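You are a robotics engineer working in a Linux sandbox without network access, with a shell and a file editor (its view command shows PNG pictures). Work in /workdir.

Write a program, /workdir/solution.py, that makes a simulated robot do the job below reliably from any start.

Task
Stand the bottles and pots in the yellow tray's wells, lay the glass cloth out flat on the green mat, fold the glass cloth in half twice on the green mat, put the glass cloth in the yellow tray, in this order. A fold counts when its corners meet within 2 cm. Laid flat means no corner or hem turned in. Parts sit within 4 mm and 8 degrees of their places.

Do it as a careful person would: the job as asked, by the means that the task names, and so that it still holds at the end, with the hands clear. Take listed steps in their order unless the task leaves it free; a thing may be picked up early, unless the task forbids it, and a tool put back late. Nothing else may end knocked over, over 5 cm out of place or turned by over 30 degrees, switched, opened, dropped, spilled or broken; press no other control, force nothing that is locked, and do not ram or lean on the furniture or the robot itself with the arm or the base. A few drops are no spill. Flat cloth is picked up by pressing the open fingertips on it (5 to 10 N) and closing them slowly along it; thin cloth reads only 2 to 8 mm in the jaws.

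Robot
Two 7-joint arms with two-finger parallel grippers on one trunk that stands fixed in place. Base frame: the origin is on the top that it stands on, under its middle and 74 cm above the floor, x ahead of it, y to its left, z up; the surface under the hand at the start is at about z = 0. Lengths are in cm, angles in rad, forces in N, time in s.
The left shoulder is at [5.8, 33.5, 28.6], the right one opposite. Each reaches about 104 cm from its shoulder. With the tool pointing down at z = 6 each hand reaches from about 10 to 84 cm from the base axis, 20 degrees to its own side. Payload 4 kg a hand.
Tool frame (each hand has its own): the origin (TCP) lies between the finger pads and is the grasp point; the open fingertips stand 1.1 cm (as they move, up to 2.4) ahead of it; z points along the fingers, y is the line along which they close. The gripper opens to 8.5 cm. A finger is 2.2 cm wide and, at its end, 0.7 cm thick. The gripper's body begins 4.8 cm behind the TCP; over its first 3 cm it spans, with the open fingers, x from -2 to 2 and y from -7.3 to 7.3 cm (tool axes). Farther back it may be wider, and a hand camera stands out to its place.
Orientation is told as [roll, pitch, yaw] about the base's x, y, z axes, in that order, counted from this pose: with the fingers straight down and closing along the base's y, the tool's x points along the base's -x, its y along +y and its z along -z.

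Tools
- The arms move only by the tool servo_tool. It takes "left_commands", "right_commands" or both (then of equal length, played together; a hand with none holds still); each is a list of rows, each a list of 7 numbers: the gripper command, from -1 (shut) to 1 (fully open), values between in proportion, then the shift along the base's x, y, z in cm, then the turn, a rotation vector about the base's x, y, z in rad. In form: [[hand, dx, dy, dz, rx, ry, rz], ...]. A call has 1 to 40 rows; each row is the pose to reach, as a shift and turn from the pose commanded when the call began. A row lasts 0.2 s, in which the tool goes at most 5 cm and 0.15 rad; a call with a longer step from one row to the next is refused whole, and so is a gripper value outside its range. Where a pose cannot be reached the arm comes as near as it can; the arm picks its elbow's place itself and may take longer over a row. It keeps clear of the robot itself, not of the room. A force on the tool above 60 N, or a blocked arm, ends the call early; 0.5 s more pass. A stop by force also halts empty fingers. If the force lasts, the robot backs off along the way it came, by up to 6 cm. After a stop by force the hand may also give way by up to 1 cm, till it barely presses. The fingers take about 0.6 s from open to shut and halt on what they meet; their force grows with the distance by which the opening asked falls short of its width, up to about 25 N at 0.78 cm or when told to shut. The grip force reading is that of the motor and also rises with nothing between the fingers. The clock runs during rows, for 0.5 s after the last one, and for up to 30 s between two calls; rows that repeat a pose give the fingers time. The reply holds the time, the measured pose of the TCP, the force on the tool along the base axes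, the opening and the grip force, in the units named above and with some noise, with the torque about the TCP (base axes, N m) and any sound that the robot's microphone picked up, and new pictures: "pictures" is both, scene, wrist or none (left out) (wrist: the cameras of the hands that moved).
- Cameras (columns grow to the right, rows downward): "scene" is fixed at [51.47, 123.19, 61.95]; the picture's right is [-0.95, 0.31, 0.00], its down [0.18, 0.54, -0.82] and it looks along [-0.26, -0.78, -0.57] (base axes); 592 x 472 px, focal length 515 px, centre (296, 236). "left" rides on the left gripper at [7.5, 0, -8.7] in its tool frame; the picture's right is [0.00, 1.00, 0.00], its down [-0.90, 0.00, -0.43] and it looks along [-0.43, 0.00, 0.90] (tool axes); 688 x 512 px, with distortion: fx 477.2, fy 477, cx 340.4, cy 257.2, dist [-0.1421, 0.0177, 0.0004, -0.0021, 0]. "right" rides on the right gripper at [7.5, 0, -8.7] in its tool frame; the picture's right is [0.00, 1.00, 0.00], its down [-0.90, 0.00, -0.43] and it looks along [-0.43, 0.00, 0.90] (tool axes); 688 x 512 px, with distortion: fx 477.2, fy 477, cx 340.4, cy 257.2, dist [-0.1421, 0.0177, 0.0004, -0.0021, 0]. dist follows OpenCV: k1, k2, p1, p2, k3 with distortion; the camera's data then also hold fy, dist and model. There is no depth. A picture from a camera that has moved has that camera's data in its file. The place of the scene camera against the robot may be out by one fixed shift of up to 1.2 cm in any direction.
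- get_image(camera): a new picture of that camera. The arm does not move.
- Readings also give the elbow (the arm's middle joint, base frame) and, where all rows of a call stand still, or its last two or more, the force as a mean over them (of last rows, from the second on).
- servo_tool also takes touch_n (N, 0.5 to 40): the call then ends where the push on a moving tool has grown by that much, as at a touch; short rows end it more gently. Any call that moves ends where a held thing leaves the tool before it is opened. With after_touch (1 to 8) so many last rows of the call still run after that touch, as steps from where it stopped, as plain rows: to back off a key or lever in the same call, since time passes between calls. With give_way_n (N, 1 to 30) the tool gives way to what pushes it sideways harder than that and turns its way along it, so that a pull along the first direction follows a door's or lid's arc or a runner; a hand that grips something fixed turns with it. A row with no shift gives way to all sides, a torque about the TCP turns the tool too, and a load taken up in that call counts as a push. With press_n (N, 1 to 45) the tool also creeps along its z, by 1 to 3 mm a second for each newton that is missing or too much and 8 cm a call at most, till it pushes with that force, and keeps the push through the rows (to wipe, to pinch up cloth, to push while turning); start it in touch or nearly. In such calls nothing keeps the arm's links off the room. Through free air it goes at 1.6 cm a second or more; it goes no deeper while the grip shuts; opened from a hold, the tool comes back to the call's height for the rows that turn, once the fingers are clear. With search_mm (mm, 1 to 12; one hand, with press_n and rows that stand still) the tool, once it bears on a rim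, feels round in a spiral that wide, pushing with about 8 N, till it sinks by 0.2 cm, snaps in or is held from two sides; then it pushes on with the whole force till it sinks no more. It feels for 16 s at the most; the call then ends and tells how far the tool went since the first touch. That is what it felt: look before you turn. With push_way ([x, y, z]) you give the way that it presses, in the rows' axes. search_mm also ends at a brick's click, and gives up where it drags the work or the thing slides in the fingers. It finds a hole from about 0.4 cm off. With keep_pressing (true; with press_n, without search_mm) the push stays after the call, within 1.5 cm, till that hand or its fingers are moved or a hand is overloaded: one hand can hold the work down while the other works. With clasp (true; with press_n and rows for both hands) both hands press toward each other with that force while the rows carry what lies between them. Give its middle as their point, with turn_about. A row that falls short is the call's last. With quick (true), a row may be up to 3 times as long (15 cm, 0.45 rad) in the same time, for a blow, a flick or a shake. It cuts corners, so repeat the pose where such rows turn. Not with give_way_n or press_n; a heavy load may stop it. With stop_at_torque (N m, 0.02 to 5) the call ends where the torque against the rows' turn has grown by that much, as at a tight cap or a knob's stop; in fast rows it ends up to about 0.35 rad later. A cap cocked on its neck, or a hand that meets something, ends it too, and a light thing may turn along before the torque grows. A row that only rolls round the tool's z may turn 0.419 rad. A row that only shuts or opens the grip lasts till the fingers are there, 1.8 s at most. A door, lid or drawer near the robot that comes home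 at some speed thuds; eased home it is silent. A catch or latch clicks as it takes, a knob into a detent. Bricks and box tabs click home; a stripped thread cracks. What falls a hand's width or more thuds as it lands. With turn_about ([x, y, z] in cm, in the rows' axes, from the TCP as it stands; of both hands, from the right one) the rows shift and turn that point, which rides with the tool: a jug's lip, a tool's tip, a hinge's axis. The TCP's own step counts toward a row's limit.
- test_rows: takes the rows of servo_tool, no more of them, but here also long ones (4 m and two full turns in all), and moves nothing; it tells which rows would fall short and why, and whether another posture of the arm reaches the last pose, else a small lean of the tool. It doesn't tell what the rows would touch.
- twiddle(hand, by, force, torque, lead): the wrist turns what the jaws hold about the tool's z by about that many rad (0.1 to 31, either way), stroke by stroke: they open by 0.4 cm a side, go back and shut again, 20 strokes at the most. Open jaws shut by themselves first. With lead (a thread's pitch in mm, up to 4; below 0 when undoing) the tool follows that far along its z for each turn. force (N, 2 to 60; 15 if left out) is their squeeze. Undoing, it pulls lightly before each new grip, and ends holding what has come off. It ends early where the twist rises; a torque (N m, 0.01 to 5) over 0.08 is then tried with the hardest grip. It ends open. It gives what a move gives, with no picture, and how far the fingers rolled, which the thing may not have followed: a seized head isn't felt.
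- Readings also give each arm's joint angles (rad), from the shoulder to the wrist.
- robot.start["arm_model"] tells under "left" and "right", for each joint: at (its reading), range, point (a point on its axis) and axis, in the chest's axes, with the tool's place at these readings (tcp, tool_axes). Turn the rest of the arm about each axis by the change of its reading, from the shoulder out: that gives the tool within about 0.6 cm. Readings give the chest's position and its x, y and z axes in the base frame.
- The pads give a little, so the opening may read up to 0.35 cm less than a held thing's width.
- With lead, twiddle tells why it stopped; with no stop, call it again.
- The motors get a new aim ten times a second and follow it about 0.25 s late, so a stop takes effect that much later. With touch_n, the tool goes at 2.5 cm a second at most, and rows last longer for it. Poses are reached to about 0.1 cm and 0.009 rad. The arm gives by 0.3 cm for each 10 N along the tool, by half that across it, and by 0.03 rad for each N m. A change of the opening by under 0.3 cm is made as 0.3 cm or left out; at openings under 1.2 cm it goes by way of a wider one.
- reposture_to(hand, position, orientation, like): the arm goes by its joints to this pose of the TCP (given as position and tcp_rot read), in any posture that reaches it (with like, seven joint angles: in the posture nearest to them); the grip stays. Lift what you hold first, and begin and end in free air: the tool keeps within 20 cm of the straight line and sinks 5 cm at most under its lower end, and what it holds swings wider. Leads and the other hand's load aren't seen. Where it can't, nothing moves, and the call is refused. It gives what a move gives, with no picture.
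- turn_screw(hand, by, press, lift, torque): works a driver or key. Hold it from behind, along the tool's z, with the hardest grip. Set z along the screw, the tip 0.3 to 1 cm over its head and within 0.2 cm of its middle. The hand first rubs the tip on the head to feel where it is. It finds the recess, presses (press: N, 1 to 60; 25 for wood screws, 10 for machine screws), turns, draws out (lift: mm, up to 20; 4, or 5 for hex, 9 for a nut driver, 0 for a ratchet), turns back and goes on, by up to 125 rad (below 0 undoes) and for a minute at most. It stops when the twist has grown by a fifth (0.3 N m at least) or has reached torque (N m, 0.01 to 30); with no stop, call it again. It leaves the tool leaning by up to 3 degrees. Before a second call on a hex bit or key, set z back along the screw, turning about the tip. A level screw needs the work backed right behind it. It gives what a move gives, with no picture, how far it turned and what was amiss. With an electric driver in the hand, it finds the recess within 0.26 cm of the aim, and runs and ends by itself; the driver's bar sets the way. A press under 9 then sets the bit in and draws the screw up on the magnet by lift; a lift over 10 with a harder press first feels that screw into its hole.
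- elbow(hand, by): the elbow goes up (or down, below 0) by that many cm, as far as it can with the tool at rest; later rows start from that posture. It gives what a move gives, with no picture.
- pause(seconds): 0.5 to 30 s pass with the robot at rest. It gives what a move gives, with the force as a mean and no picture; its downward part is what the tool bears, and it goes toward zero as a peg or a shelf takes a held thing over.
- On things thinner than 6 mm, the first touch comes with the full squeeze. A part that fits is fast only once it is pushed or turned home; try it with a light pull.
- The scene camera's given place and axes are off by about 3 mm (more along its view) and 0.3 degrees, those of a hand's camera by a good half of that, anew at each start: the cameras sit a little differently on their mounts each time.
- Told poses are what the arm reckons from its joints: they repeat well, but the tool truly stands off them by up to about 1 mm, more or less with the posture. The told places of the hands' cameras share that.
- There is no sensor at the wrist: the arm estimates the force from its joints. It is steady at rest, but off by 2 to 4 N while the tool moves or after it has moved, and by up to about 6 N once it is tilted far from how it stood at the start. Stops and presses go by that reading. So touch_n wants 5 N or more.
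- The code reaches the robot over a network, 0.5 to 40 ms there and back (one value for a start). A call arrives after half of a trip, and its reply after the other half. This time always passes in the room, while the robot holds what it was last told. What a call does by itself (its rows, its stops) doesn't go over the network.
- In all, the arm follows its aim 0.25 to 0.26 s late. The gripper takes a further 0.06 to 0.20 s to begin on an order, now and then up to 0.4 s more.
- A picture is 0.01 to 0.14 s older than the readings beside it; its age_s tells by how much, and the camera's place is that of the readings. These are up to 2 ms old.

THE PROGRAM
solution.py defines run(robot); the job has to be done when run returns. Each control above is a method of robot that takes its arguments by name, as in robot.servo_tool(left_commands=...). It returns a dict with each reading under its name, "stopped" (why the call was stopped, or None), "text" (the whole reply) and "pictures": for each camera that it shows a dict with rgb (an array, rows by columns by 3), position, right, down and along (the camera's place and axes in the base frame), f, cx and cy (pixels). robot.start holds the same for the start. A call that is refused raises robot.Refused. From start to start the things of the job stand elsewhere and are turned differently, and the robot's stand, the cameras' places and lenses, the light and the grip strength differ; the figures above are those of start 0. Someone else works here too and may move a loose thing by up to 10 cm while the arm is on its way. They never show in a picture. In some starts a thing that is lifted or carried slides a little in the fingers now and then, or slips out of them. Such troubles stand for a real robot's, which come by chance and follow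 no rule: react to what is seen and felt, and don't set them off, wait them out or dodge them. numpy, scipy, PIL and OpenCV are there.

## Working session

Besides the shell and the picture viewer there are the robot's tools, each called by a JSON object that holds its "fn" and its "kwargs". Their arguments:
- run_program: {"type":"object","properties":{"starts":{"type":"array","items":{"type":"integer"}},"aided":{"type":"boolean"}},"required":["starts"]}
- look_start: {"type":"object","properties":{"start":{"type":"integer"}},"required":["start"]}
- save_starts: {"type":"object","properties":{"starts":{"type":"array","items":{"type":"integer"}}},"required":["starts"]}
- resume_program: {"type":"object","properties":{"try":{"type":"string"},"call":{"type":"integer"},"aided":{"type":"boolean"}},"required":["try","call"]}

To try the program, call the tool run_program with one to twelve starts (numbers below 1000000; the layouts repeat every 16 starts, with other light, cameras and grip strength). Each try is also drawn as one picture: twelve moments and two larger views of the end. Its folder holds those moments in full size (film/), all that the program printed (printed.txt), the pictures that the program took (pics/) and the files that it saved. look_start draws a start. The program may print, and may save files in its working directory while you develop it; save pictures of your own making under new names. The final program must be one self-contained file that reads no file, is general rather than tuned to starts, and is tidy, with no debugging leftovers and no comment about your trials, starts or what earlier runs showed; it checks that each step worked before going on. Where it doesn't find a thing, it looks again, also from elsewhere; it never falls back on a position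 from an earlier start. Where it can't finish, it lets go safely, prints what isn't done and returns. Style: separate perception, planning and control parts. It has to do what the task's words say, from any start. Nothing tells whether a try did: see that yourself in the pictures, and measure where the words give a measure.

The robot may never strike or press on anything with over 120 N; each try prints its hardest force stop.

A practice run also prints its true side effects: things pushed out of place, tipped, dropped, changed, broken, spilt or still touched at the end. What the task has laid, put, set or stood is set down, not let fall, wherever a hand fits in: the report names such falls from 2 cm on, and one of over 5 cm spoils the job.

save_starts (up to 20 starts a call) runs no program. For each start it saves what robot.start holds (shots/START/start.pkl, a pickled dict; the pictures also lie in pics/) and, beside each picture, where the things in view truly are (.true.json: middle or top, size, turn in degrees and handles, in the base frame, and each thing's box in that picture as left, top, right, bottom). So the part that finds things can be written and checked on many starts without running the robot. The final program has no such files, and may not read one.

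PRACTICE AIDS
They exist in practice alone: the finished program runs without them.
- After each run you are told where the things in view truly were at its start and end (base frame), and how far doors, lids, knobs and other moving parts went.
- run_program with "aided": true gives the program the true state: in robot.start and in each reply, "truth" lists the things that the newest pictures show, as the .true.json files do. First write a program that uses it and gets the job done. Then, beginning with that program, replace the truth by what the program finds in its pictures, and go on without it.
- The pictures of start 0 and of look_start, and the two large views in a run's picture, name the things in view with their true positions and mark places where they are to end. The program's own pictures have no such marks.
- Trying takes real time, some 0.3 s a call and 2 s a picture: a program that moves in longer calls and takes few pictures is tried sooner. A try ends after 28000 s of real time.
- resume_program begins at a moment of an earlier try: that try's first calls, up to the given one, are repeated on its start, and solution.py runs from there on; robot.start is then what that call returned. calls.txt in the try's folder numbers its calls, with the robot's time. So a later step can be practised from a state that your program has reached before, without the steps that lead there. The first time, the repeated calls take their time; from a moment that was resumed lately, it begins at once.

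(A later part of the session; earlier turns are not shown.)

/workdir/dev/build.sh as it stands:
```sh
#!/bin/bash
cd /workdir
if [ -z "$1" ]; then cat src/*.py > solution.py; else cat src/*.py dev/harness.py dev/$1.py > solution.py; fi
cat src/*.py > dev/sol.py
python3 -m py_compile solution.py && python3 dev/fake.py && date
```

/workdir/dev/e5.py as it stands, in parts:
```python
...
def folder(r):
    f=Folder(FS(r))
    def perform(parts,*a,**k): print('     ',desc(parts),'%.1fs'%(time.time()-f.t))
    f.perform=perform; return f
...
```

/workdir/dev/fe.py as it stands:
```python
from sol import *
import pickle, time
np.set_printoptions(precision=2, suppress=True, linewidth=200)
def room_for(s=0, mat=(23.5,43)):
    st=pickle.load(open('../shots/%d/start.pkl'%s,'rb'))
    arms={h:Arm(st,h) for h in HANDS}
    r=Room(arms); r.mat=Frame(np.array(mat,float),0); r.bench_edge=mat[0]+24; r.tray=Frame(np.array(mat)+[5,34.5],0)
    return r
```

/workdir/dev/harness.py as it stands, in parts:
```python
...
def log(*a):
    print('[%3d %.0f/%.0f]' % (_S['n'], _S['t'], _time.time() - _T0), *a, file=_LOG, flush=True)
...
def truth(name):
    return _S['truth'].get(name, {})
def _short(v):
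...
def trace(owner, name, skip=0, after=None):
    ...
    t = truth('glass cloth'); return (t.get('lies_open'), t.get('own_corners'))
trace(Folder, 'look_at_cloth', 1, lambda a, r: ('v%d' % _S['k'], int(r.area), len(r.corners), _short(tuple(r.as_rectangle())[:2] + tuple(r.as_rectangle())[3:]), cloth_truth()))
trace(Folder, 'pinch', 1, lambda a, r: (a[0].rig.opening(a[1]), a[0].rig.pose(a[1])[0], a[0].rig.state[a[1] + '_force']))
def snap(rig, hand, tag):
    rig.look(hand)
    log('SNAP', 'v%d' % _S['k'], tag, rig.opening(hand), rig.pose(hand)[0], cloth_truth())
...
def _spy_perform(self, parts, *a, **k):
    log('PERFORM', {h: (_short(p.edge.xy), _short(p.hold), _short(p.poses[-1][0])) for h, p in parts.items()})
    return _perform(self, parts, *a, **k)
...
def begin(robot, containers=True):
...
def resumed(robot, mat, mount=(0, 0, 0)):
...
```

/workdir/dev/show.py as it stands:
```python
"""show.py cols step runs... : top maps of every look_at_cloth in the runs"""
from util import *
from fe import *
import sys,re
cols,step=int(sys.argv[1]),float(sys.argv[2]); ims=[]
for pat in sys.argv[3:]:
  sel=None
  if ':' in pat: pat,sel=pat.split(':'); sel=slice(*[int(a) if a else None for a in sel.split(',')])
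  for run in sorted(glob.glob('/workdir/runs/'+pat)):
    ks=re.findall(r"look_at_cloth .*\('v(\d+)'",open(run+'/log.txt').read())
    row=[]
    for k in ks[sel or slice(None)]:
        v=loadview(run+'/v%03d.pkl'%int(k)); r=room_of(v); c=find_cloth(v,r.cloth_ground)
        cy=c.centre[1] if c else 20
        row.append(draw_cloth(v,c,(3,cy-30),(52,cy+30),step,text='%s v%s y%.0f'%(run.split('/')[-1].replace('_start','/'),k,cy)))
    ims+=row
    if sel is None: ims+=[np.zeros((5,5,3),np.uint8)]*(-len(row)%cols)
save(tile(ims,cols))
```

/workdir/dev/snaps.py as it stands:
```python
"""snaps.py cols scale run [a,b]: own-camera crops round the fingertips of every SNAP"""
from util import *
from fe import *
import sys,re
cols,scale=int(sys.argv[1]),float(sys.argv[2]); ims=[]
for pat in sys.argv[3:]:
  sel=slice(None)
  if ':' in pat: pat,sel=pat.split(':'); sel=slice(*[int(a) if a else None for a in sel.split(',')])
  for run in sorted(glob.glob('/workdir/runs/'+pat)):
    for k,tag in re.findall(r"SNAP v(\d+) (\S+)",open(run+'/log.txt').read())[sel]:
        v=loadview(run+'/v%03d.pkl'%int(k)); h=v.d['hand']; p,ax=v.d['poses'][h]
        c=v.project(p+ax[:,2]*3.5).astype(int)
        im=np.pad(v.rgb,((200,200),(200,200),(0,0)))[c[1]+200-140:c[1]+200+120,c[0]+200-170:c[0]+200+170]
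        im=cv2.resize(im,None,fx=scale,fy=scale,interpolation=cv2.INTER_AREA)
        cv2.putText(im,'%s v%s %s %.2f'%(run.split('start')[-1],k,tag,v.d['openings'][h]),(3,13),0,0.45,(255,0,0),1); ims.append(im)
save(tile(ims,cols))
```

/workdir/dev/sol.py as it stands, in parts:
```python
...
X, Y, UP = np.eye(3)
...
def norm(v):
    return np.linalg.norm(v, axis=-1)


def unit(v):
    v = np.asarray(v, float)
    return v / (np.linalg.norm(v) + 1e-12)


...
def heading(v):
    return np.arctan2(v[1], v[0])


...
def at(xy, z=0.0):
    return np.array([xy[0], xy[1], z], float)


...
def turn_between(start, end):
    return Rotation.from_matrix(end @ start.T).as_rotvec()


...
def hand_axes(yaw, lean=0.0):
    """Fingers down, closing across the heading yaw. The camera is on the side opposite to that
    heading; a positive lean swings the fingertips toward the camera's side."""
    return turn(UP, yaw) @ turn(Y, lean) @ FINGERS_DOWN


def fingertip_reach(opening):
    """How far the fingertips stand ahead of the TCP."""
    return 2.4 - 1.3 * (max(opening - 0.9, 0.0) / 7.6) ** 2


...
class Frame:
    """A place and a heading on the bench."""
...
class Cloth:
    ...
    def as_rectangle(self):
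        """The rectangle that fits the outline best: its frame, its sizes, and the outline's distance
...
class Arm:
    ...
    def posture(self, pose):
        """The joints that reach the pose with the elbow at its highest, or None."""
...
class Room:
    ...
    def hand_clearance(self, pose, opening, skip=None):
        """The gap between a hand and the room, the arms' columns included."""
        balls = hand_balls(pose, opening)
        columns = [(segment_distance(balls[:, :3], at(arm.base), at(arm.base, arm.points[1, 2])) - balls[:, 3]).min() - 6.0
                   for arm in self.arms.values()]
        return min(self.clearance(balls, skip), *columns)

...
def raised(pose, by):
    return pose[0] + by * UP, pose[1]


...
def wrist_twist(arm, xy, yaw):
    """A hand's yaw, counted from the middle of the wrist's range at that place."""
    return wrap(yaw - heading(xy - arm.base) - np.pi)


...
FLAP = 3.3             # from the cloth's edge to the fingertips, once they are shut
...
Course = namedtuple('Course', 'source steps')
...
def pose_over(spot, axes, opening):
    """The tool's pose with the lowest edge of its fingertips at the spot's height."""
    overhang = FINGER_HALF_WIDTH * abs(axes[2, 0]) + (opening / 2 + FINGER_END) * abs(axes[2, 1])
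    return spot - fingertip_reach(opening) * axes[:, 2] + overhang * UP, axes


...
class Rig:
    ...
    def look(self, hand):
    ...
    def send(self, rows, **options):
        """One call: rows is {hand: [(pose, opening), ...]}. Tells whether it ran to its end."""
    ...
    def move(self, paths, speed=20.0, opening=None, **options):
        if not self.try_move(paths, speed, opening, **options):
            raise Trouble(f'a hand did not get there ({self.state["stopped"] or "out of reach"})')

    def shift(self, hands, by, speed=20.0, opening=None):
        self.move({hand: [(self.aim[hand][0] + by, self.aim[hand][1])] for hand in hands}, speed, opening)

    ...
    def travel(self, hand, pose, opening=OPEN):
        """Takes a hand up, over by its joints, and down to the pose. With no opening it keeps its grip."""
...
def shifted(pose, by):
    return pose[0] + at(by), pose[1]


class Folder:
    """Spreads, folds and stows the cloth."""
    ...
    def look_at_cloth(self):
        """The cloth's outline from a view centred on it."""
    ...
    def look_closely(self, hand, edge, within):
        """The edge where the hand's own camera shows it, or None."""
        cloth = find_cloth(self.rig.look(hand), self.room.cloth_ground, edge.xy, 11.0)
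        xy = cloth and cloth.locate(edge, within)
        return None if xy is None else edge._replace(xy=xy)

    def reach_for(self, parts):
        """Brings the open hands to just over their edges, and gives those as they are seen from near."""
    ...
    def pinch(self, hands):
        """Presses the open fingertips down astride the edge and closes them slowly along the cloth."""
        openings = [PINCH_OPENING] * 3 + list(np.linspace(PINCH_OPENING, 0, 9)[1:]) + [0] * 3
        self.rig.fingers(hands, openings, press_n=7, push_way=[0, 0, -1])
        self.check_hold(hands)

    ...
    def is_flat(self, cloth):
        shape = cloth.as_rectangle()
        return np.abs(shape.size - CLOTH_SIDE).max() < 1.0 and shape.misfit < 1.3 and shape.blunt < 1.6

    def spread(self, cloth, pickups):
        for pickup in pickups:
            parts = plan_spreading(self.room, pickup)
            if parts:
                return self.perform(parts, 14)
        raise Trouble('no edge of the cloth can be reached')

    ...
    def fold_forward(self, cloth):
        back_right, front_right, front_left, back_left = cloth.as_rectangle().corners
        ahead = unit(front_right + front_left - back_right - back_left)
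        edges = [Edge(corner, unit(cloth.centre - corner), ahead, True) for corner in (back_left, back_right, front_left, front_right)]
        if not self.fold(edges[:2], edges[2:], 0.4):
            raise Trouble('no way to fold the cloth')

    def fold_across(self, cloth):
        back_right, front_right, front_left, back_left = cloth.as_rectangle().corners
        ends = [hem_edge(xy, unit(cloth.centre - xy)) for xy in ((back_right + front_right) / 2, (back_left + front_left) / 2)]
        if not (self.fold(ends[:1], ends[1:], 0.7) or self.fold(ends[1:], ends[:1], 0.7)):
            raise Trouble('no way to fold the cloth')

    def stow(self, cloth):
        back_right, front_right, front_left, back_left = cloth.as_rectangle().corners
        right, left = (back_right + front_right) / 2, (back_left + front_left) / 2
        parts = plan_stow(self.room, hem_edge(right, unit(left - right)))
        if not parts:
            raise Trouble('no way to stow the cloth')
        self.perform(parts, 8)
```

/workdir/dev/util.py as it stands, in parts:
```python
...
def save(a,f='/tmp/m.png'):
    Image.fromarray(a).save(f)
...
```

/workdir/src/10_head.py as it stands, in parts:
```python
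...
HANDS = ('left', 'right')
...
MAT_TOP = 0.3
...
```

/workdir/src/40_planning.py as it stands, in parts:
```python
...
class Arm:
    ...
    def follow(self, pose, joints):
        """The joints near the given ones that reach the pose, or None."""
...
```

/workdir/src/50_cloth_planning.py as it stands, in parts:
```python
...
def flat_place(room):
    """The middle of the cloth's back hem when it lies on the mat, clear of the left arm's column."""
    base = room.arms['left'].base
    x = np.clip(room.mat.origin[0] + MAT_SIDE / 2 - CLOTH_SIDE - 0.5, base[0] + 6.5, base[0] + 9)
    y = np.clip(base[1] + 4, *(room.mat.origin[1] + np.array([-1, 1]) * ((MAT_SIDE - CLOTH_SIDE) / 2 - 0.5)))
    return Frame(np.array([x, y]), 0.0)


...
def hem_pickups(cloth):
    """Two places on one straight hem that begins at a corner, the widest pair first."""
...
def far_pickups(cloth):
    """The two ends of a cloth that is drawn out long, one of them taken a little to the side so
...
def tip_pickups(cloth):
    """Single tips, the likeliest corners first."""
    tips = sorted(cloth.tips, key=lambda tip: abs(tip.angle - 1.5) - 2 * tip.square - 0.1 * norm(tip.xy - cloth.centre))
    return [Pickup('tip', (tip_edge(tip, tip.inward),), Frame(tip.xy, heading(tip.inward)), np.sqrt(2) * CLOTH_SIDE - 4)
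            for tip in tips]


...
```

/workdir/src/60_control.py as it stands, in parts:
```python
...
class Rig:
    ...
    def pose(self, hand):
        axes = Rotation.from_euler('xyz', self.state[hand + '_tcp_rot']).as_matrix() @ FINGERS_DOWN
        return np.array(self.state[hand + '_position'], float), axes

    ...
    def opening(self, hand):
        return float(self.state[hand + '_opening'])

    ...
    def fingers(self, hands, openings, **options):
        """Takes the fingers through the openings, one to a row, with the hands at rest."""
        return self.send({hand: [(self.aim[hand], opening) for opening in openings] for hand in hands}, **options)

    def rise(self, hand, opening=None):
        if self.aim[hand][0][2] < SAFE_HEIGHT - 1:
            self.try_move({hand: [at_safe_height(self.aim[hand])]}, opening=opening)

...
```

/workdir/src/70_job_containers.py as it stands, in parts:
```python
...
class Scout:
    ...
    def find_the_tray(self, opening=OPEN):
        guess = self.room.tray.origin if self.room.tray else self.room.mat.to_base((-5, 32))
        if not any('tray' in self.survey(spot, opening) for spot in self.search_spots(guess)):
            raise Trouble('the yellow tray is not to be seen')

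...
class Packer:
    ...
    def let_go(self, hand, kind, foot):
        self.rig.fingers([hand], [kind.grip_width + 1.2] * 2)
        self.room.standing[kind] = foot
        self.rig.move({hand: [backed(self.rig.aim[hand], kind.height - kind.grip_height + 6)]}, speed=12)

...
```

```bash
cd /workdir; python3 - <<'EOF'
def sub(f,a,b):
    s=open(f).read(); assert s.count(a)>=1,(f,a); open(f,'w').write(s.replace(a,b,1))
sub('src/50_cloth_planning.py','np.clip(base[1] + 4, *(','np.clip((base[1] + room.mat.origin[1]) / 2 + 1, *(')
sub('dev/harness.py',"trace(Folder, 'pinch', 1, lambda a, r: (a[0].rig.opening(a[1]), a[0].rig.pose(a[1])[0], a[0].rig.state[a[1] + '_force']))",
"""trace(Folder, 'pinch', 1, lambda a, r: ([a[0].rig.opening(h) for h in a[1]], [a[0].rig.pose(h)[0] for h in a[1]], [a[0].rig.state[h + '_force'][2] for h in a[1]]))
trace(Folder, 'look_closely', 1, lambda a, r: ('v%d' % _S['k'], r and r.xy - a[2].xy))
_plan_spreading = plan_spreading
def plan_spreading(room, pickup):
    t = _time.time(); r = _plan_spreading(room, pickup)
    log('PICKUP', pickup.name.replace(' ', '_'), bool(r), [e.xy for e in pickup.edges], '%.1fs' % (_time.time() - t))
    return r""")
sub('dev/harness.py',"_short(p.poses[-1][0])) for","_short(p.poses[-1][0]), _short(p.poses[-1][1][:2, 2])) for")
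s=open('dev/harness.py').read()
s=s[:s.index('_let_go = Folder.let_go')] if '_let_go = Folder.let_go' in s else s
s+='''
def gaps():
    c = np.array(truth('glass cloth').get('own_corners', np.zeros((4, 3))))
    return np.sort(cdist(c, c)[np.triu_indices(4, 1)]), c[:, 2]
_let_go = Folder.let_go
def _spy_let_go(self, hands):
    if SNAPS:
        for h in hands: snap(self.rig, h, 'held-' + h[0])
    _let_go(self, hands)
    if SNAPS:
        for h in hands: snap(self.rig, h, 'risen-' + h[0])
Folder.let_go = _spy_let_go
SNAPS = False
'''
open('dev/harness.py','w').write(s)
EOF
cat > dev/t_all1.py <<'EOF'
def folds(folder, cloth):
    global SNAPS
    SNAPS = True
    scout, room = folder.scout, folder.room
    log('NOTE flat', *gaps())
    folder.fold_forward(cloth); cloth = folder.look_at_cloth(); log('NOTE fold1', *gaps(), cloth.as_rectangle().size)
    folder.fold_across(cloth); cloth = folder.look_at_cloth(); log('NOTE fold2', *gaps(), cloth.as_rectangle().size)
    scout.find_the_tray()
    folder.stow(cloth); folder.expected = room.tray.origin; folder.look_at_cloth(); log('NOTE stowed', *gaps())
def run(robot):
    try:
        if robot.start.get('time', 0) > 1:
            scout = resumed(robot, (23.5, 38), (0.1, 0.13, -0.45)); folder = Folder(scout); folder.expected = np.array([29., 35])
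            for h in HANDS: scout.rig.rise(h)
            return folds(folder, folder.look_at_cloth())
        scout = begin(robot); folder = Folder(scout); room = scout.room
        best = 0; stale = 0
        for k in range(8):
            try:
                cloth = folder.look_at_cloth()
                if folder.is_flat(cloth) and norm(cloth.centre - flat_place(room).origin - [15.6, 0]) < 4:
                    log('FLAT'); break
                stale = 0 if cloth.area > best + 20 else stale + 1
                best = max(best, cloth.area)
                pickups = hem_pickups(cloth)[:4] + far_pickups(cloth)[:3] + tip_pickups(cloth)
                if stale > 2: best = stale = 0; pickups = tip_pickups(cloth)
                elif stale > 1: pickups = pickups[1:] + pickups[:1]
                folder.spread(cloth, pickups)
            except Trouble as e:
                log('TROUBLE', e)
        else:
            folder.look_at_cloth(); return
        folds(folder, cloth)
    except Exception:
        log(_tb.format_exc())
EOF
cat > dev/lg.py <<'EOF'
"""lg.py pattern [all]: compact cloth log"""
import sys,glob,re
for run in sorted(glob.glob('/workdir/runs/'+sys.argv[1]),key=lambda r:(r.split('start')[0],int(r.split('start')[-1]))):
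    out=[];on=False
    for l in open(run+'/log.txt'):
        b=l.split('] ',1)[-1].strip()
        if 'BEGUN' in l: on=True; out.append('|begun %s|'%l[1:l.index(']')].strip()); continue
        if b.startswith('look_at_cloth') and '->' in b:
            m=re.search(r"'v(\d+)', (\d+), (\d+)",b); t=re.search(r"\((\d[\d.]*|None), \[\[",b); out.append('\n  v%s A%s c%s'%m.groups()+(' '+t.group(1) if t and '-t' in sys.argv else ''))
        elif b.startswith('PICKUP'): w=b.split(); out.append(w[1] if w[2]=='True' else '(%s)'%w[1][0])
        elif b.startswith('PERFORM'): out.append(''.join(h[0] for h in ('left','right') if "'"+h+"'" in b))
        elif b.startswith('pinch') and '->' in b: out.append(re.search(r'None \((\[[^\]]*\])',b).group(1).replace(' ',''))
        elif b.startswith('TROUBLE'): out.append('!'+b[8:60])
        elif b.startswith('. '):
            if on or 'force on the tool' not in b: out.append('STOP(%s)'%re.sub(r'servo_tool|stopped in row \d+|None|the ','',b[2:110]).strip()[:60])
        elif b.startswith('REFUSED'): out.append('REF')
        elif b.startswith(('FLAT','NOTE')) or not l.startswith('['): out.append(re.sub(r'\s+',' ',b)[:150])
    print(run.split('/')[-1],' '.join(out), l[:l.index(']')+1] if l.startswith('[') else '')
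EOF
dev/build.sh t_all1
```

```text
undefined: []
unknown attrs: ['STEP', 'yaw']
unused: []
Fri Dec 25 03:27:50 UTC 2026
```

{"fn": "resume_program", "kwargs": {"try": "014_start5", "call": 159, "aided": true}}

```text
start 5: the program ran to its end; ended at 451 s after 70 calls; force stops 0; side effects: none; picture: runs/016_start5/film.png
truly, at the start (base frame, cm): resin bottle middle [16.9, 12.1, 4.1], turned 111.0 degrees; hardener bottle middle [8.8, 62.7, 3.3], turned -131.0 degrees; pigment pot middle [7.8, 10.8, 2.1], turned -74.0 degrees; gel coat pot middle [6.8, 78.8, 2.4], turned 139.0 degrees; glass cloth middle [30.2, 3.5, 1.7], its own corners [[26.4, 1.2, 2.8], [26.2, 9.3, 1.5], [26.7, 8.5, 1.8], [39.9, -8.0, 0.1]], 28% lying open; green mat top [23.5, 38.0, 0.3], turned -90.0 degrees; yellow tray top [32.1, 72.5, 0.4], turned -90.0 degrees; shackle pack middle [28.5, -20.0, 0.8], turned 5.0 degrees; yellow tray middle [28.5, 72.5, 1.2], turned 90.0 degrees; brown mailer right inner wall middle [32.0, -31.6, 0.2], turned to 0.0 degrees (shut 90.0, open 0.0)
truly, at the end (base frame, cm): resin bottle middle [17.6, 65.0, 4.5], turned -115.0 degrees; hardener bottle middle [17.7, 69.9, 3.7], turned -116.0 degrees; pigment pot middle [17.7, 74.4, 2.5], turned 24.0 degrees; gel coat pot middle [17.7, 80.1, 2.8], turned 124.0 degrees; glass cloth middle [31.7, 75.1, 2.4], its own corners [[38.4, 68.4, 0.5], [39.4, 79.7, 0.5], [42.1, 73.6, 0.5], [27.0, 81.2, 1.6]], 23% lying open; green mat top [23.5, 38.0, 0.3], turned -90.0 degrees; yellow tray top [32.1, 72.6, 0.4], turned -91.0 degrees; brown mailer right front ear middle [40.4, -39.6, 0.2], turned to -0.0 degrees (shut 90.0, open 0.0); brown mailer front wall middle [40.5, -51.0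, 0.2], turned to 0.0 degrees (shut 90.0, open 0.0); brown mailer middle [32.0, -51.0, 0.2], turned 90.0 degrees; brown mailer right outer wall middle [32.0, -38.5, 0.2], turned to -0.0 degrees (shut 90.0, open 0.0); brown mailer right wall top middle [32.0, -35.0, 0.2], turned to 0.0 degrees (shut 90.0, open 0.0); brown mailer right inner wall middle [32.0, -31.6, 0.2], turned to 0.0 degrees (shut 90.0, open 0.0); brown mailer right back ear middle [23.6, -39.6, 0.2], turned to 0.0 degrees (shut 90.0, open 0.0); brown mailer back wall middle [23.4, -51.0, 0.2], turned to -0.0 degrees (shut 90.0, open 0.0); brown mailer left front ear middle [40.4, -62.4, 0.2], turned to -0.0 degrees (shut 90.0, open 0.0)
truly, parts that move: brown mailer right inner wall turns from 90 (shut) to 0 (open) degrees: 0 at the start, 0 to 0 on the way, 0 at the end; brown mailer right wall top turns from 90 (shut) to 0 (open) degrees: 0 at the start, 0 to 0 on the way, 0 at the end; brown mailer right front ear turns from 90 (shut) to 0 (open) degrees: -0 at the start, -0 to -0 on the way, -0 at the end; brown mailer right outer wall turns from 90 (shut) to 0 (open) degrees: -0 at the start, -0 to -0 on the way, -0 at the end; brown mailer right back ear turns from 90 (shut) to 0 (open) degrees: 0 at the start, 0 to 0 on the way, 0 at the end; brown mailer front wall turns from 90 (shut) to 0 (open) degrees: 0 at the start, 0 to 0 on the way, 0 at the end; brown mailer right lid wing turns from 90 (shut) to 0 (open) degrees: 0 at the start, 0 to 0 on the way, 0 at the end; brown mailer back wall turns from 90 (shut) to 0 (open) degrees: -0 at the start, -0 to -0 on the way, -0 at the end
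```

```bash
cd /workdir/dev; cut -c1-260 ../runs/016_start5/log.txt | grep -v "^\[.*SNAP"; python3 show.py 4 0.16 '016_*'; cp /tmp/m.png /tmp/a.png; python3 snaps.py 4 0.9 '016_*'; python3 -c "
from util import *
a=np.array(Image.open('/tmp/a.png'));b=np.array(Image.open('/tmp/m.png'));w=max(a.shape[1],b.shape[1])
save(np.vstack([np.pad(x,((0,0),(0,w-x.shape[1]),(0,0))) for x in (a,b)]))"
```

```text
[  0 313/0] BEGUN
[  3 316/6] look_at_cloth () -> cloth ('v1', 990, 1, '(F([28.98 35.35] -0.109), [31.58 31.48], 0.98, 1.22)', (0.99, [[15.6, 51.3, 2.1], [45.2, 48.6, 2.2], [43.1, 17.8, 0.4], [12.7, 22.4, 0.4]]))
[  3 316/6] NOTE flat [29.09 29.72 30.75 30.92 41.78 43.37] [2.1 2.2 0.4 0.4]
[  3 316/6] PERFORM {'left': ('[15.   52.72]', '(-2.03, -0.25)', '[44.52 46.86  4.01]', '[-0.51  0.42]'), 'right': ('[11.56 21.43]', '(-1.68, 0.45)', '[41.   18.82  4.04]', '[-0.51  0.42]')}
[  8 330/20] look_closely (left, ([15.   52.72], [ 0.63 -0.78], [ 0.99 -0.11], True), 2.20) -> ([16.07 51.27], [ 0.63 -0.78], [ 0.99 -0.11], True) ('v2', array([ 1.07, -1.45]))
[  9 330/21] look_closely (right, ([11.56 21.43], [0.78 0.62], [ 0.99 -0.11], True), 2.20) -> ([12.92 21.97], [0.78 0.62], [ 0.99 -0.11], True) ('v3', array([1.36, 0.55]))
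[ 12 337/35] pinch ((left, right)) -> None ([0.16, 0.19], [array([17.37, 50.41,  2.92]), array([14.7 , 22.46,  3.04])], [6.3, 7.3])
[ 14 342/50] look_closely (left, ([46.39 49.27], [-0.78 -0.63], [ 0.99 -0.11], True), 4.00) -> ([43.16 47.  ], [-0.78 -0.63], [ 0.99 -0.11], True) ('v4', array([-3.24, -2.27]))
[ 15 342/52] look_closely (right, ([42.95 17.98], [-0.63  0.78], [ 0.99 -0.11], True), 4.00) -> ([42.12 18.32], [-0.63  0.78], [ 0.99 -0.11], True) ('v5', array([-0.84,  0.34]))
[ 30 361/83] look_at_cloth () -> cloth ('v10', 491, 3, '(F([35.87 33.85] 0.028), [15.61 31.97], 1.15, 1.47)', (0.5, [[39.1, 47.0, 2.5], [41.9, 49.2, 2.3], [44.4, 18.5, 0.4], [38.4, 18.5, 1.9]]))
[ 30 361/83] NOTE fold1 [ 3.57  6.18 28.51 29.06 30.86 30.9 ] [2.5 2.3 0.4 1.9] [15.61 31.97]
[ 30 361/84] PERFORM {'left': ('[36.32 17.87]', '(3.17, 0.00)', '[35.36 47.83  4.2 ]', '[ 0.07 -0.56]')}
[ 33 367/89] look_closely (left, ([36.32 17.87], [-0.03  1.  ], [-0.03  1.  ], False), 2.20) -> ([36.4  17.87], [-0.03  1.  ], [-0.03  1.  ], False) ('v11', array([ 0.07, -0.  ]))
[ 36 378/117] pinch ((left)) -> None ([0.35], [array([36.39, 19.36,  2.91])], [8.4])
[ 38 383/135] look_closely (left, ([35.42 49.83], [ 0.03 -1.  ], [ 0.03 -1.  ], False), 4.00) -> ([35.39 47.93], [ 0.03 -1.  ], [ 0.03 -1.  ], False) ('v12', array([-0.02, -1.9 ]))
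[ 47 394/163] look_at_cloth () -> cloth ('v15', 298, 3, '(F([36.44 38.63] 0.001), [15.65 18.67], 2.39, 2.60)', (0.31, [[38.9, 45.6, 1.2], [41.8, 47.2, 2.4], [49.4, 35.9, -0.2], [36.8, 47.6, 1.6]]))
[ 47 394/163] NOTE fold2 [ 2.93  3.52  5.08 13.86 14.36 17.29] [ 1.2  2.4 -0.2  1.6] [15.65 18.67]
[ 50 402/171] find_tray () -> F([28.43 72.76] -0.011) 
[ 50 402/172] PERFORM {'left': ('[36.44 29.29]', '(3.14, 0.00)', '[32.81 66.94  4.94]', '[-0.36  0.55]')}
[ 55 414/183] look_closely (left, ([36.44 29.29], [-0.  1.], [-0.  1.], False), 2.20) -> ([36.54 29.76], [-0.  1.], [-0.  1.], False) ('v17', array([0.1 , 0.47]))
[ 58 426/219] pinch ((left)) -> None ([0.51], [array([36.58, 31.22,  3.14])], [7.3])
[ 70 451/301] look_at_cloth () -> cloth ('v20', 214, 1, '(F([32.58 74.23] -0.175), [17.55 13.53], 3.78, 3.97)', (0.23, [[38.4, 68.4, 0.5], [39.4, 79.7, 0.5], [42.1, 73.6, 0.5], [27.0, 81.2, 1.6]]))
[ 70 451/301] NOTE stowed [ 6.38  6.67 11.34 12.54 16.94 17.18] [0.5 0.5 0.5 1.6]Traceback (most recent call last):
  File "/workdir/dev/show.py", line 13, in <module>
    v=loadview(run+'/v%03d.pkl'%int(k)); r=room_of(v); c=find_cloth(v,r.cloth_ground)
                                                         ~~~~~~~~~~^^^^^^^^^^^^^^^^^^
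TypeError: find_cloth() missing 1 required positional argument: 'centre'
```

View /tmp/m.png

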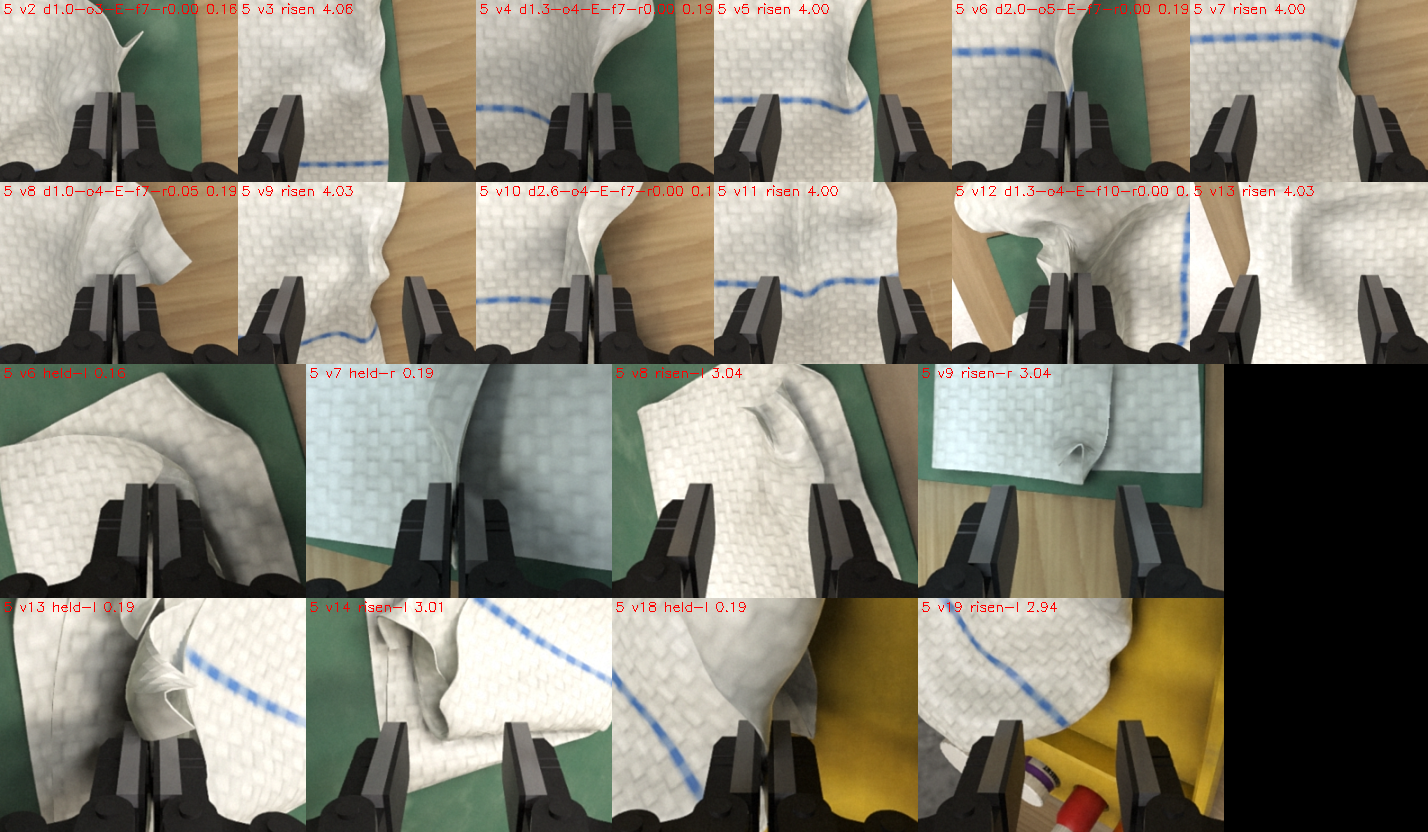

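```bash
cd /workdir; sed -i 's/c=find_cloth(v,r.cloth_ground)/c=find_cloth(v,r.cloth_ground,v.lift(v.eye[:2]+v.axes[2,:2],v.eye[2]+v.axes[2,2],0))/' dev/show.py
cat > dev/xlib.py <<'EOF'
def corners(rig, tag='', hand='left'):
    rig.look(hand)
    c = np.array(truth('glass cloth')['own_corners'])
    log('SNAP', 'v%d' % _S['k'], tag or '-', rig.opening(hand), ' '.join('(%.1f,%.1f,%.1f)' % tuple(p) for p in c))
    return c
def yaw_for(rig, hand, xy, closing):
    return min((heading(closing) + s * np.pi / 2 for s in (1, -1)), key=lambda y: abs(wrist_twist(rig.arms[hand], xy, y)))
def goto(rig, hand, pose, opening):
    if norm(turn_between(rig.aim[hand][1], pose[1])) > 1 or rig.aim[hand][0][2] > 15: rig.travel(hand, pose, opening)
    else: rig.move({hand: [(at(rig.aim[hand][0], max(rig.aim[hand][0][2], pose[0][2])), rig.aim[hand][1]), pose]}, opening=opening)
def lean_for(rig, hand, xy, yaw):
    for lean in (0, -0.25, 0.25, -0.45, 0.45):
        pose = pose_over(at(xy, 0.3), hand_axes(yaw, lean), 0)
        if rig.arms[hand].posture(raised(pose, -0.7)) is not None and rig.room.hand_clearance(pose, 1) > 0.2: return lean
    return 0
EOF
cat > dev/x1.py <<'EOF'
def pat(rig, corner, inward, keys, force, tag, wipe=0):
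    yaw = yaw_for(rig, 'left', corner, inward); axes = hand_axes(yaw, lean_for(rig, 'left', corner, yaw))
    P = lambda d, h: pose_over(at(corner + d * inward, 0.3 + h), axes, 0)
    goto(rig, 'left', P(keys[0][0], 6), 0)
    rig.move({'left': [P(*k) for k in keys]}, speed=6)
    d, h = keys[-1]
    rig.send({'left': [(P(d, h), 0)] * 4 + [(P(d - wipe * s, h), 0) for s in np.linspace(0, 1, 5)[1:]]}, press_n=force, push_way=[0, 0, -1])
    corners(rig, 'down-' + tag)
    rig.shift(['left'], 5 * UP, speed=10)
    return corners(rig, 'up-' + tag)
def run(robot):
    try:
        scout = resumed(robot, (23.5, 38), (0.1, 0.13, -0.45)); folder = Folder(scout); rig = scout.rig
        c = corners(rig, 'start')
        inward = unit(c[3, :2] - c[1, :2])
        c = pat(rig, c[1, :2] - 1.4 * inward, inward, [(5, 3), (2.5, 0.8), (1.8, 0.4)], 6, 'slope')
        c = pat(rig, c[1, :2], inward, [(0.8, 2), (0.8, 0.4)], 10, 'tip')
        inward = unit(c[2, :2] - c[0, :2])
        c = pat(rig, c[0, :2] - 1.4 * inward, inward, [(5, 3), (5, 0.4)], 3, 'wipe', wipe=4)
        c = pat(rig, c[0, :2], inward, [(4, 3), (1.2, 0.4)], 6, 'slope')
        folder.expected = np.array([29., 35]); folder.look_at_cloth()
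    except Exception:
        log(_tb.format_exc())
EOF
cat > dev/build.sh <<'EOF'
#!/bin/bash
cd /workdir
if [ -z "$1" ]; then cat src/*.py > solution.py; else cat src/*.py dev/harness.py dev/xlib.py dev/$1.py > solution.py; fi
cat src/*.py > dev/sol.py
python3 -m py_compile solution.py && python3 dev/fake.py | grep -v '\[\]$' | grep -v "\['STEP', 'yaw'\]" | cut -c1-200; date
EOF
dev/build.sh x1
```

```text
unused: ['begin', 'far_pickups', 'fold_across', 'fold_forward', 'hem_pickups', 'is_flat', 'spread', 'stow', 'tip_pickups']
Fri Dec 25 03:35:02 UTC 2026
```

{"fn": "resume_program", "kwargs": {"try": "014_start5", "call": 159, "aided": true}}

```text
start 5: the program ran to its end; ended at 361 s after 37 calls; force stops 0; side effects: none; picture: runs/017_start5/film.png
truly, at the start (base frame, cm): resin bottle middle [16.9, 12.1, 4.1], turned 111.0 degrees; hardener bottle middle [8.8, 62.7, 3.3], turned -131.0 degrees; pigment pot middle [7.8, 10.8, 2.1], turned -74.0 degrees; gel coat pot middle [6.8, 78.8, 2.4], turned 139.0 degrees; glass cloth middle [30.2, 3.5, 1.7], its own corners [[26.4, 1.2, 2.8], [26.2, 9.3, 1.5], [26.7, 8.5, 1.8], [39.9, -8.0, 0.1]], 28% lying open; green mat top [23.5, 38.0, 0.3], turned -90.0 degrees; yellow tray top [32.1, 72.5, 0.4], turned -90.0 degrees; shackle pack middle [28.5, -20.0, 0.8], turned 5.0 degrees; yellow tray middle [28.5, 72.5, 1.2], turned 90.0 degrees; brown mailer right inner wall middle [32.0, -31.6, 0.2], turned to 0.0 degrees (shut 90.0, open 0.0)
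truly, at the end (base frame, cm): resin bottle middle [17.6, 65.0, 4.5], turned -115.0 degrees; hardener bottle middle [17.7, 69.9, 3.7], turned -116.0 degrees; pigment pot middle [17.7, 74.4, 2.5], turned 24.0 degrees; gel coat pot middle [17.7, 80.1, 2.8], turned 124.0 degrees; glass cloth middle [27.2, 38.3, 0.4], its own corners [[13.5, 55.2, 1.3], [44.6, 51.9, 0.7], [41.1, 20.7, 0.4], [10.6, 25.0, 0.4]], 100% lying open; green mat top [23.5, 38.0, 0.3], turned -90.0 degrees; yellow tray top [32.1, 72.6, 0.4], turned -91.0 degrees; brown mailer right front ear middle [40.4, -39.6, 0.2], turned to -0.0 degrees (shut 90.0, open 0.0); brown mailer front wall middle [40.5, -51.0, 0.2], turned to 0.0 degrees (shut 90.0, open 0.0); brown mailer middle [32.0, -51.0, 0.2], turned 90.0 degrees; brown mailer right outer wall middle [32.0, -38.5, 0.2], turned to -0.0 degrees (shut 90.0, open 0.0); brown mailer right wall top middle [32.0, -35.0, 0.2], turned to 0.0 degrees (shut 90.0, open 0.0); brown mailer right inner wall middle [32.0, -31.6, 0.2], turned to 0.0 degrees (shut 90.0, open 0.0); brown mailer right back ear middle [23.6, -39.6, 0.2], turned to 0.0 degrees (shut 90.0, open 0.0); brown mailer back wall middle [23.4, -51.0, 0.2], turned to -0.0 degrees (shut 90.0, open 0.0); brown mailer left front ear middle [40.4, -62.4, 0.2], turned to -0.0 degrees (shut 90.0, open 0.0)
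truly, parts that move: brown mailer right inner wall turns from 90 (shut) to 0 (open) degrees: 0 at the start, 0 to 0 on the way, 0 at the end; brown mailer right wall top turns from 90 (shut) to 0 (open) degrees: 0 at the start, 0 to 0 on the way, 0 at the end; brown mailer right front ear turns from 90 (shut) to 0 (open) degrees: -0 at the start, -0 to -0 on the way, -0 at the end; brown mailer right outer wall turns from 90 (shut) to 0 (open) degrees: -0 at the start, -0 to -0 on the way, -0 at the end; brown mailer right back ear turns from 90 (shut) to 0 (open) degrees: 0 at the start, 0 to 0 on the way, 0 at the end; brown mailer front wall turns from 90 (shut) to 0 (open) degrees: 0 at the start, 0 to 0 on the way, 0 at the end; brown mailer right lid wing turns from 90 (shut) to 0 (open) degrees: 0 at the start, 0 to 0 on the way, 0 at the end; brown mailer back wall turns from 90 (shut) to 0 (open) degrees: -0 at the start, -0 to -0 on the way, -0 at the end
```

```bash
cd /workdir/dev; cut -c1-200 ../runs/017_start5/log.txt; python3 snaps.py 4 0.9 '017_*:1,9'
```

```text
[  0 313/0] BEGUN
[  1 313/1] SNAP v1 start 8.51 (15.6,51.3,2.1) (45.2,48.6,2.2) (43.1,17.8,0.4) (12.7,22.4,0.4)
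[  7 324/15] SNAP v2 down-slope 0.0 (15.6,51.3,2.0) (46.3,49.2,0.1) (43.1,17.8,0.4) (12.7,22.4,0.4)
[  9 325/19] SNAP v3 up-slope 0.0 (15.6,51.3,2.0) (46.2,49.1,0.9) (43.1,17.8,0.4) (12.7,22.4,0.4)
[ 13 330/30] SNAP v4 down-tip 0.0 (15.9,52.1,1.7) (46.2,49.2,0.1) (43.1,17.7,0.4) (12.7,22.4,0.4)
[ 15 332/34] SNAP v5 up-tip 0.0 (15.9,52.1,1.7) (46.8,48.9,0.6) (43.1,17.7,0.4) (12.7,22.4,0.4)
[ 22 343/50] SNAP v6 down-wipe 0.0 (13.5,55.2,1.6) (44.6,51.9,0.7) (41.1,20.7,0.4) (10.6,25.0,0.4)
[ 24 345/53] SNAP v7 up-wipe 0.0 (13.5,55.1,1.6) (44.6,51.9,0.7) (41.1,20.7,0.4) (10.6,25.0,0.4)
[ 28 350/62] SNAP v8 down-slope 0.0 (13.3,55.3,0.8) (44.6,51.9,0.7) (41.1,20.7,0.4) (10.6,25.0,0.4)
[ 30 351/65] SNAP v9 up-slope 0.0 (13.5,55.2,1.3) (44.6,51.9,0.7) (41.1,20.7,0.4) (10.6,25.0,0.4)
[ 37 361/75] look_at_cloth () -> cloth ('v11', 998, 3, '(F([27.12 38.42] -0.114), [31.68 31.64], 0.71, 1.07)', (1.0, [[13.5, 55.2, 1.3], [44.6, 51.9, 0.7], [41.1, 20.7, 0.4], [10.6, 25.0, 0.4]]))
```

View /tmp/m.png

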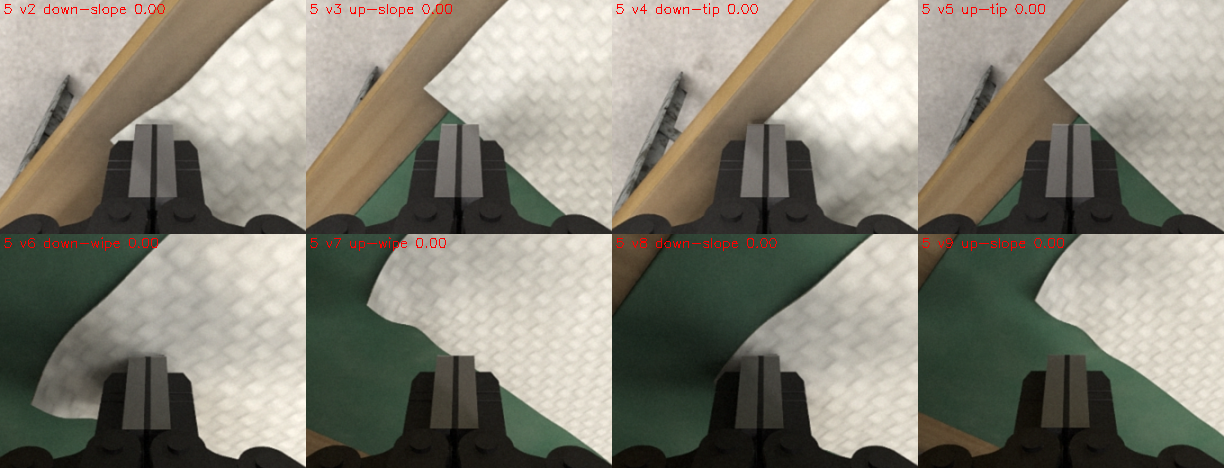

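```bash
cd /workdir; cat >> dev/xlib.py <<'EOF'
def pat_at(rig, spots, force=6):
    """spots: {hand: (crease xy, outward, floor z)}"""
    keys = [(-4, 4.5), (-4, 1.9), (-0.5, 1.4), (1.0, 0.7), (2.0, 0.4)]
    paths = {h: [pose_over(at(xy + d * out, z + up), rig.aim[h][1], 0) for d, up in keys] for h, (xy, out, z) in spots.items()}
    rig.move({h: p[:1] for h, p in paths.items()}, speed=12, opening=0)
    rig.move({h: p[1:] for h, p in paths.items()}, speed=7, opening=0)
    rig.fingers(list(spots), [0] * 4, press_n=force, push_way=[0, 0, -1])
    rig.shift(list(spots), 5 * UP, speed=10)
def tips_of(rig, hand):
    p, ax = rig.aim[hand]; return p + fingertip_reach(0) * ax[:, 2]
def pat_corner(rig, c, i):
    inward = unit(c[(i + 2) % 4, :2] - c[i, :2]); xy = c[i, :2] + 1.8 * inward
    yaw = yaw_for(rig, 'left', xy, inward); axes = hand_axes(yaw, lean_for(rig, 'left', xy, yaw))
    goto(rig, 'left', pose_over(at(xy + 4 * inward, 6), axes, 0), 0)
    pat_at(rig, {'left': (xy, -inward, 0.3)})
    return corners(rig, 'pat')
EOF
cat > dev/x2.py <<'EOF'
def fold_course(edge, target, thickness):
    start, end = at(edge.xy), at(target, MAT_TOP + thickness)
    share = np.linspace(0, 1, 11)
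    rise = (norm(end - start) / 2 - FLAP) * np.array([0, 0.35, 0.6, 0.82, 1.0, 1.12, 1.1, 0.95, 0.72, 0.42, 0])
    return Course(Frame(edge.xy, heading(start - end)), np.c_[start + share[:, None] * (end - start) + rise[:, None] * UP, 0 * share])
def perform(self, parts, speed=12.0, targets=None):
    rig = self.rig; hands = list(parts)
    edges = self.reach_for(parts)
    self.pinch(hands); corners(rig, 'pinched')
    paths = {hand: [shifted(pose, (edges[hand].xy - part.edge.xy) * max(0, 1 - i / 6)) for i, pose in enumerate(part.poses)] for hand, part in parts.items()}
    for a, b in ((0, 3), (3, 5), (5, 7), (7, 8)):
        self.follow({hand: poses[a:b] for hand, poses in paths.items()}, speed)
        log('tips', [tips_of(rig, h) for h in hands]); corners(rig, 'step%d' % b)
    for a in (8, 9):
        for hand in hands:
            seen = self.look_closely(hand, targets[hand], 4.0) or targets[hand]
            paths[hand] = [shifted(pose, seen.xy - targets[hand].xy) for pose in paths[hand]]; targets[hand] = seen
        self.follow({hand: poses[a:a + 1] for hand, poses in paths.items()}, 0.6 * speed)
        log('tips', [tips_of(rig, h) for h in hands]); corners(rig, 'step%d' % (a + 1))
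    spots = {h: (tips_of(rig, h)[:2], parts[h].edge.closing, 0.6) for h in hands}
    self.let_go(hands)
    for h in hands: corners(rig, 'let', h)
    pat_at(rig, spots)
    for h in hands: corners(rig, 'patted', h)
    self.expected = np.array([36., 35])
Folder.perform = perform
def run(robot):
    try:
        scout = resumed(robot, (23.5, 38), (0.1, 0.13, -0.45)); folder = Folder(scout); rig = scout.rig
        c = corners(rig, 'start')
        c = pat_corner(rig, c, 1); c = pat_corner(rig, c, 0)
        folder.expected = np.array([29., 35]); cloth = folder.look_at_cloth()
        folder.fold_forward(cloth); folder.look_at_cloth(); log('NOTE', *gaps())
    except Exception:
        log(_tb.format_exc())
EOF
dev/build.sh x2
```

```text
unused: ['begin', 'far_pickups', 'fold_across', 'hem_pickups', 'is_flat', 'spread', 'stow', 'tip_pickups']
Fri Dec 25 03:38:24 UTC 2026
```

{"fn": "resume_program", "kwargs": {"try": "014_start5", "call": 159, "aided": true}}

```text
start 5: the program ran to its end; ended at 406 s after 67 calls; force stops 0; side effects: none; picture: runs/018_start5/film.png
truly, at the start (base frame, cm): resin bottle middle [16.9, 12.1, 4.1], turned 111.0 degrees; hardener bottle middle [8.8, 62.7, 3.3], turned -131.0 degrees; pigment pot middle [7.8, 10.8, 2.1], turned -74.0 degrees; gel coat pot middle [6.8, 78.8, 2.4], turned 139.0 degrees; glass cloth middle [30.2, 3.5, 1.7], its own corners [[26.4, 1.2, 2.8], [26.2, 9.3, 1.5], [26.7, 8.5, 1.8], [39.9, -8.0, 0.1]], 28% lying open; green mat top [23.5, 38.0, 0.3], turned -90.0 degrees; yellow tray top [32.1, 72.5, 0.4], turned -90.0 degrees; shackle pack middle [28.5, -20.0, 0.8], turned 5.0 degrees; yellow tray middle [28.5, 72.5, 1.2], turned 90.0 degrees; brown mailer right inner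 wall middle [32.0, -31.6, 0.2], turned to 0.0 degrees (shut 90.0, open 0.0)
truly, at the end (base frame, cm): resin bottle middle [17.6, 65.0, 4.5], turned -115.0 degrees; hardener bottle middle [17.7, 69.9, 3.7], turned -116.0 degrees; pigment pot middle [17.7, 74.4, 2.5], turned 24.0 degrees; gel coat pot middle [17.7, 80.1, 2.8], turned 124.0 degrees; glass cloth middle [36.3, 33.6, 0.6], its own corners [[37.1, 48.7, 2.0], [43.0, 48.9, 1.6], [43.4, 17.8, 0.4], [39.7, 18.0, 0.8]], 46% lying open; green mat top [23.5, 38.0, 0.3], turned -90.0 degrees; yellow tray top [32.1, 72.6, 0.4], turned -91.0 degrees; brown mailer right front ear middle [40.4, -39.6, 0.2], turned to -0.0 degrees (shut 90.0, open 0.0); brown mailer front wall middle [40.5, -51.0, 0.2], turned to 0.0 degrees (shut 90.0, open 0.0); brown mailer middle [32.0, -51.0, 0.2], turned 90.0 degrees; brown mailer right outer wall middle [32.0, -38.5, 0.2], turned to -0.0 degrees (shut 90.0, open 0.0); brown mailer right wall top middle [32.0, -35.0, 0.2], turned to 0.0 degrees (shut 90.0, open 0.0); brown mailer right inner wall middle [32.0, -31.6, 0.2], turned to 0.0 degrees (shut 90.0, open 0.0); brown mailer right back ear middle [23.6, -39.6, 0.2], turned to 0.0 degrees (shut 90.0, open 0.0); brown mailer back wall middle [23.4, -51.0, 0.2], turned to -0.0 degrees (shut 90.0, open 0.0); brown mailer left front ear middle [40.4, -62.4, 0.2], turned to -0.0 degrees (shut 90.0, open 0.0)
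truly, parts that move: brown mailer right inner wall turns from 90 (shut) to 0 (open) degrees: 0 at the start, 0 to 0 on the way, 0 at the end; brown mailer right wall top turns from 90 (shut) to 0 (open) degrees: 0 at the start, 0 to 0 on the way, 0 at the end; brown mailer right front ear turns from 90 (shut) to 0 (open) degrees: -0 at the start, -0 to -0 on the way, -0 at the end; brown mailer right outer wall turns from 90 (shut) to 0 (open) degrees: -0 at the start, -0 to -0 on the way, -0 at the end; brown mailer right back ear turns from 90 (shut) to 0 (open) degrees: 0 at the start, 0 to 0 on the way, 0 at the end; brown mailer front wall turns from 90 (shut) to 0 (open) degrees: 0 at the start, 0 to 0 on the way, 0 at the end; brown mailer right lid wing turns from 90 (shut) to 0 (open) degrees: 0 at the start, 0 to 0 on the way, 0 at the end; brown mailer back wall turns from 90 (shut) to 0 (open) degrees: -0 at the start, -0 to -0 on the way, -0 at the end
```

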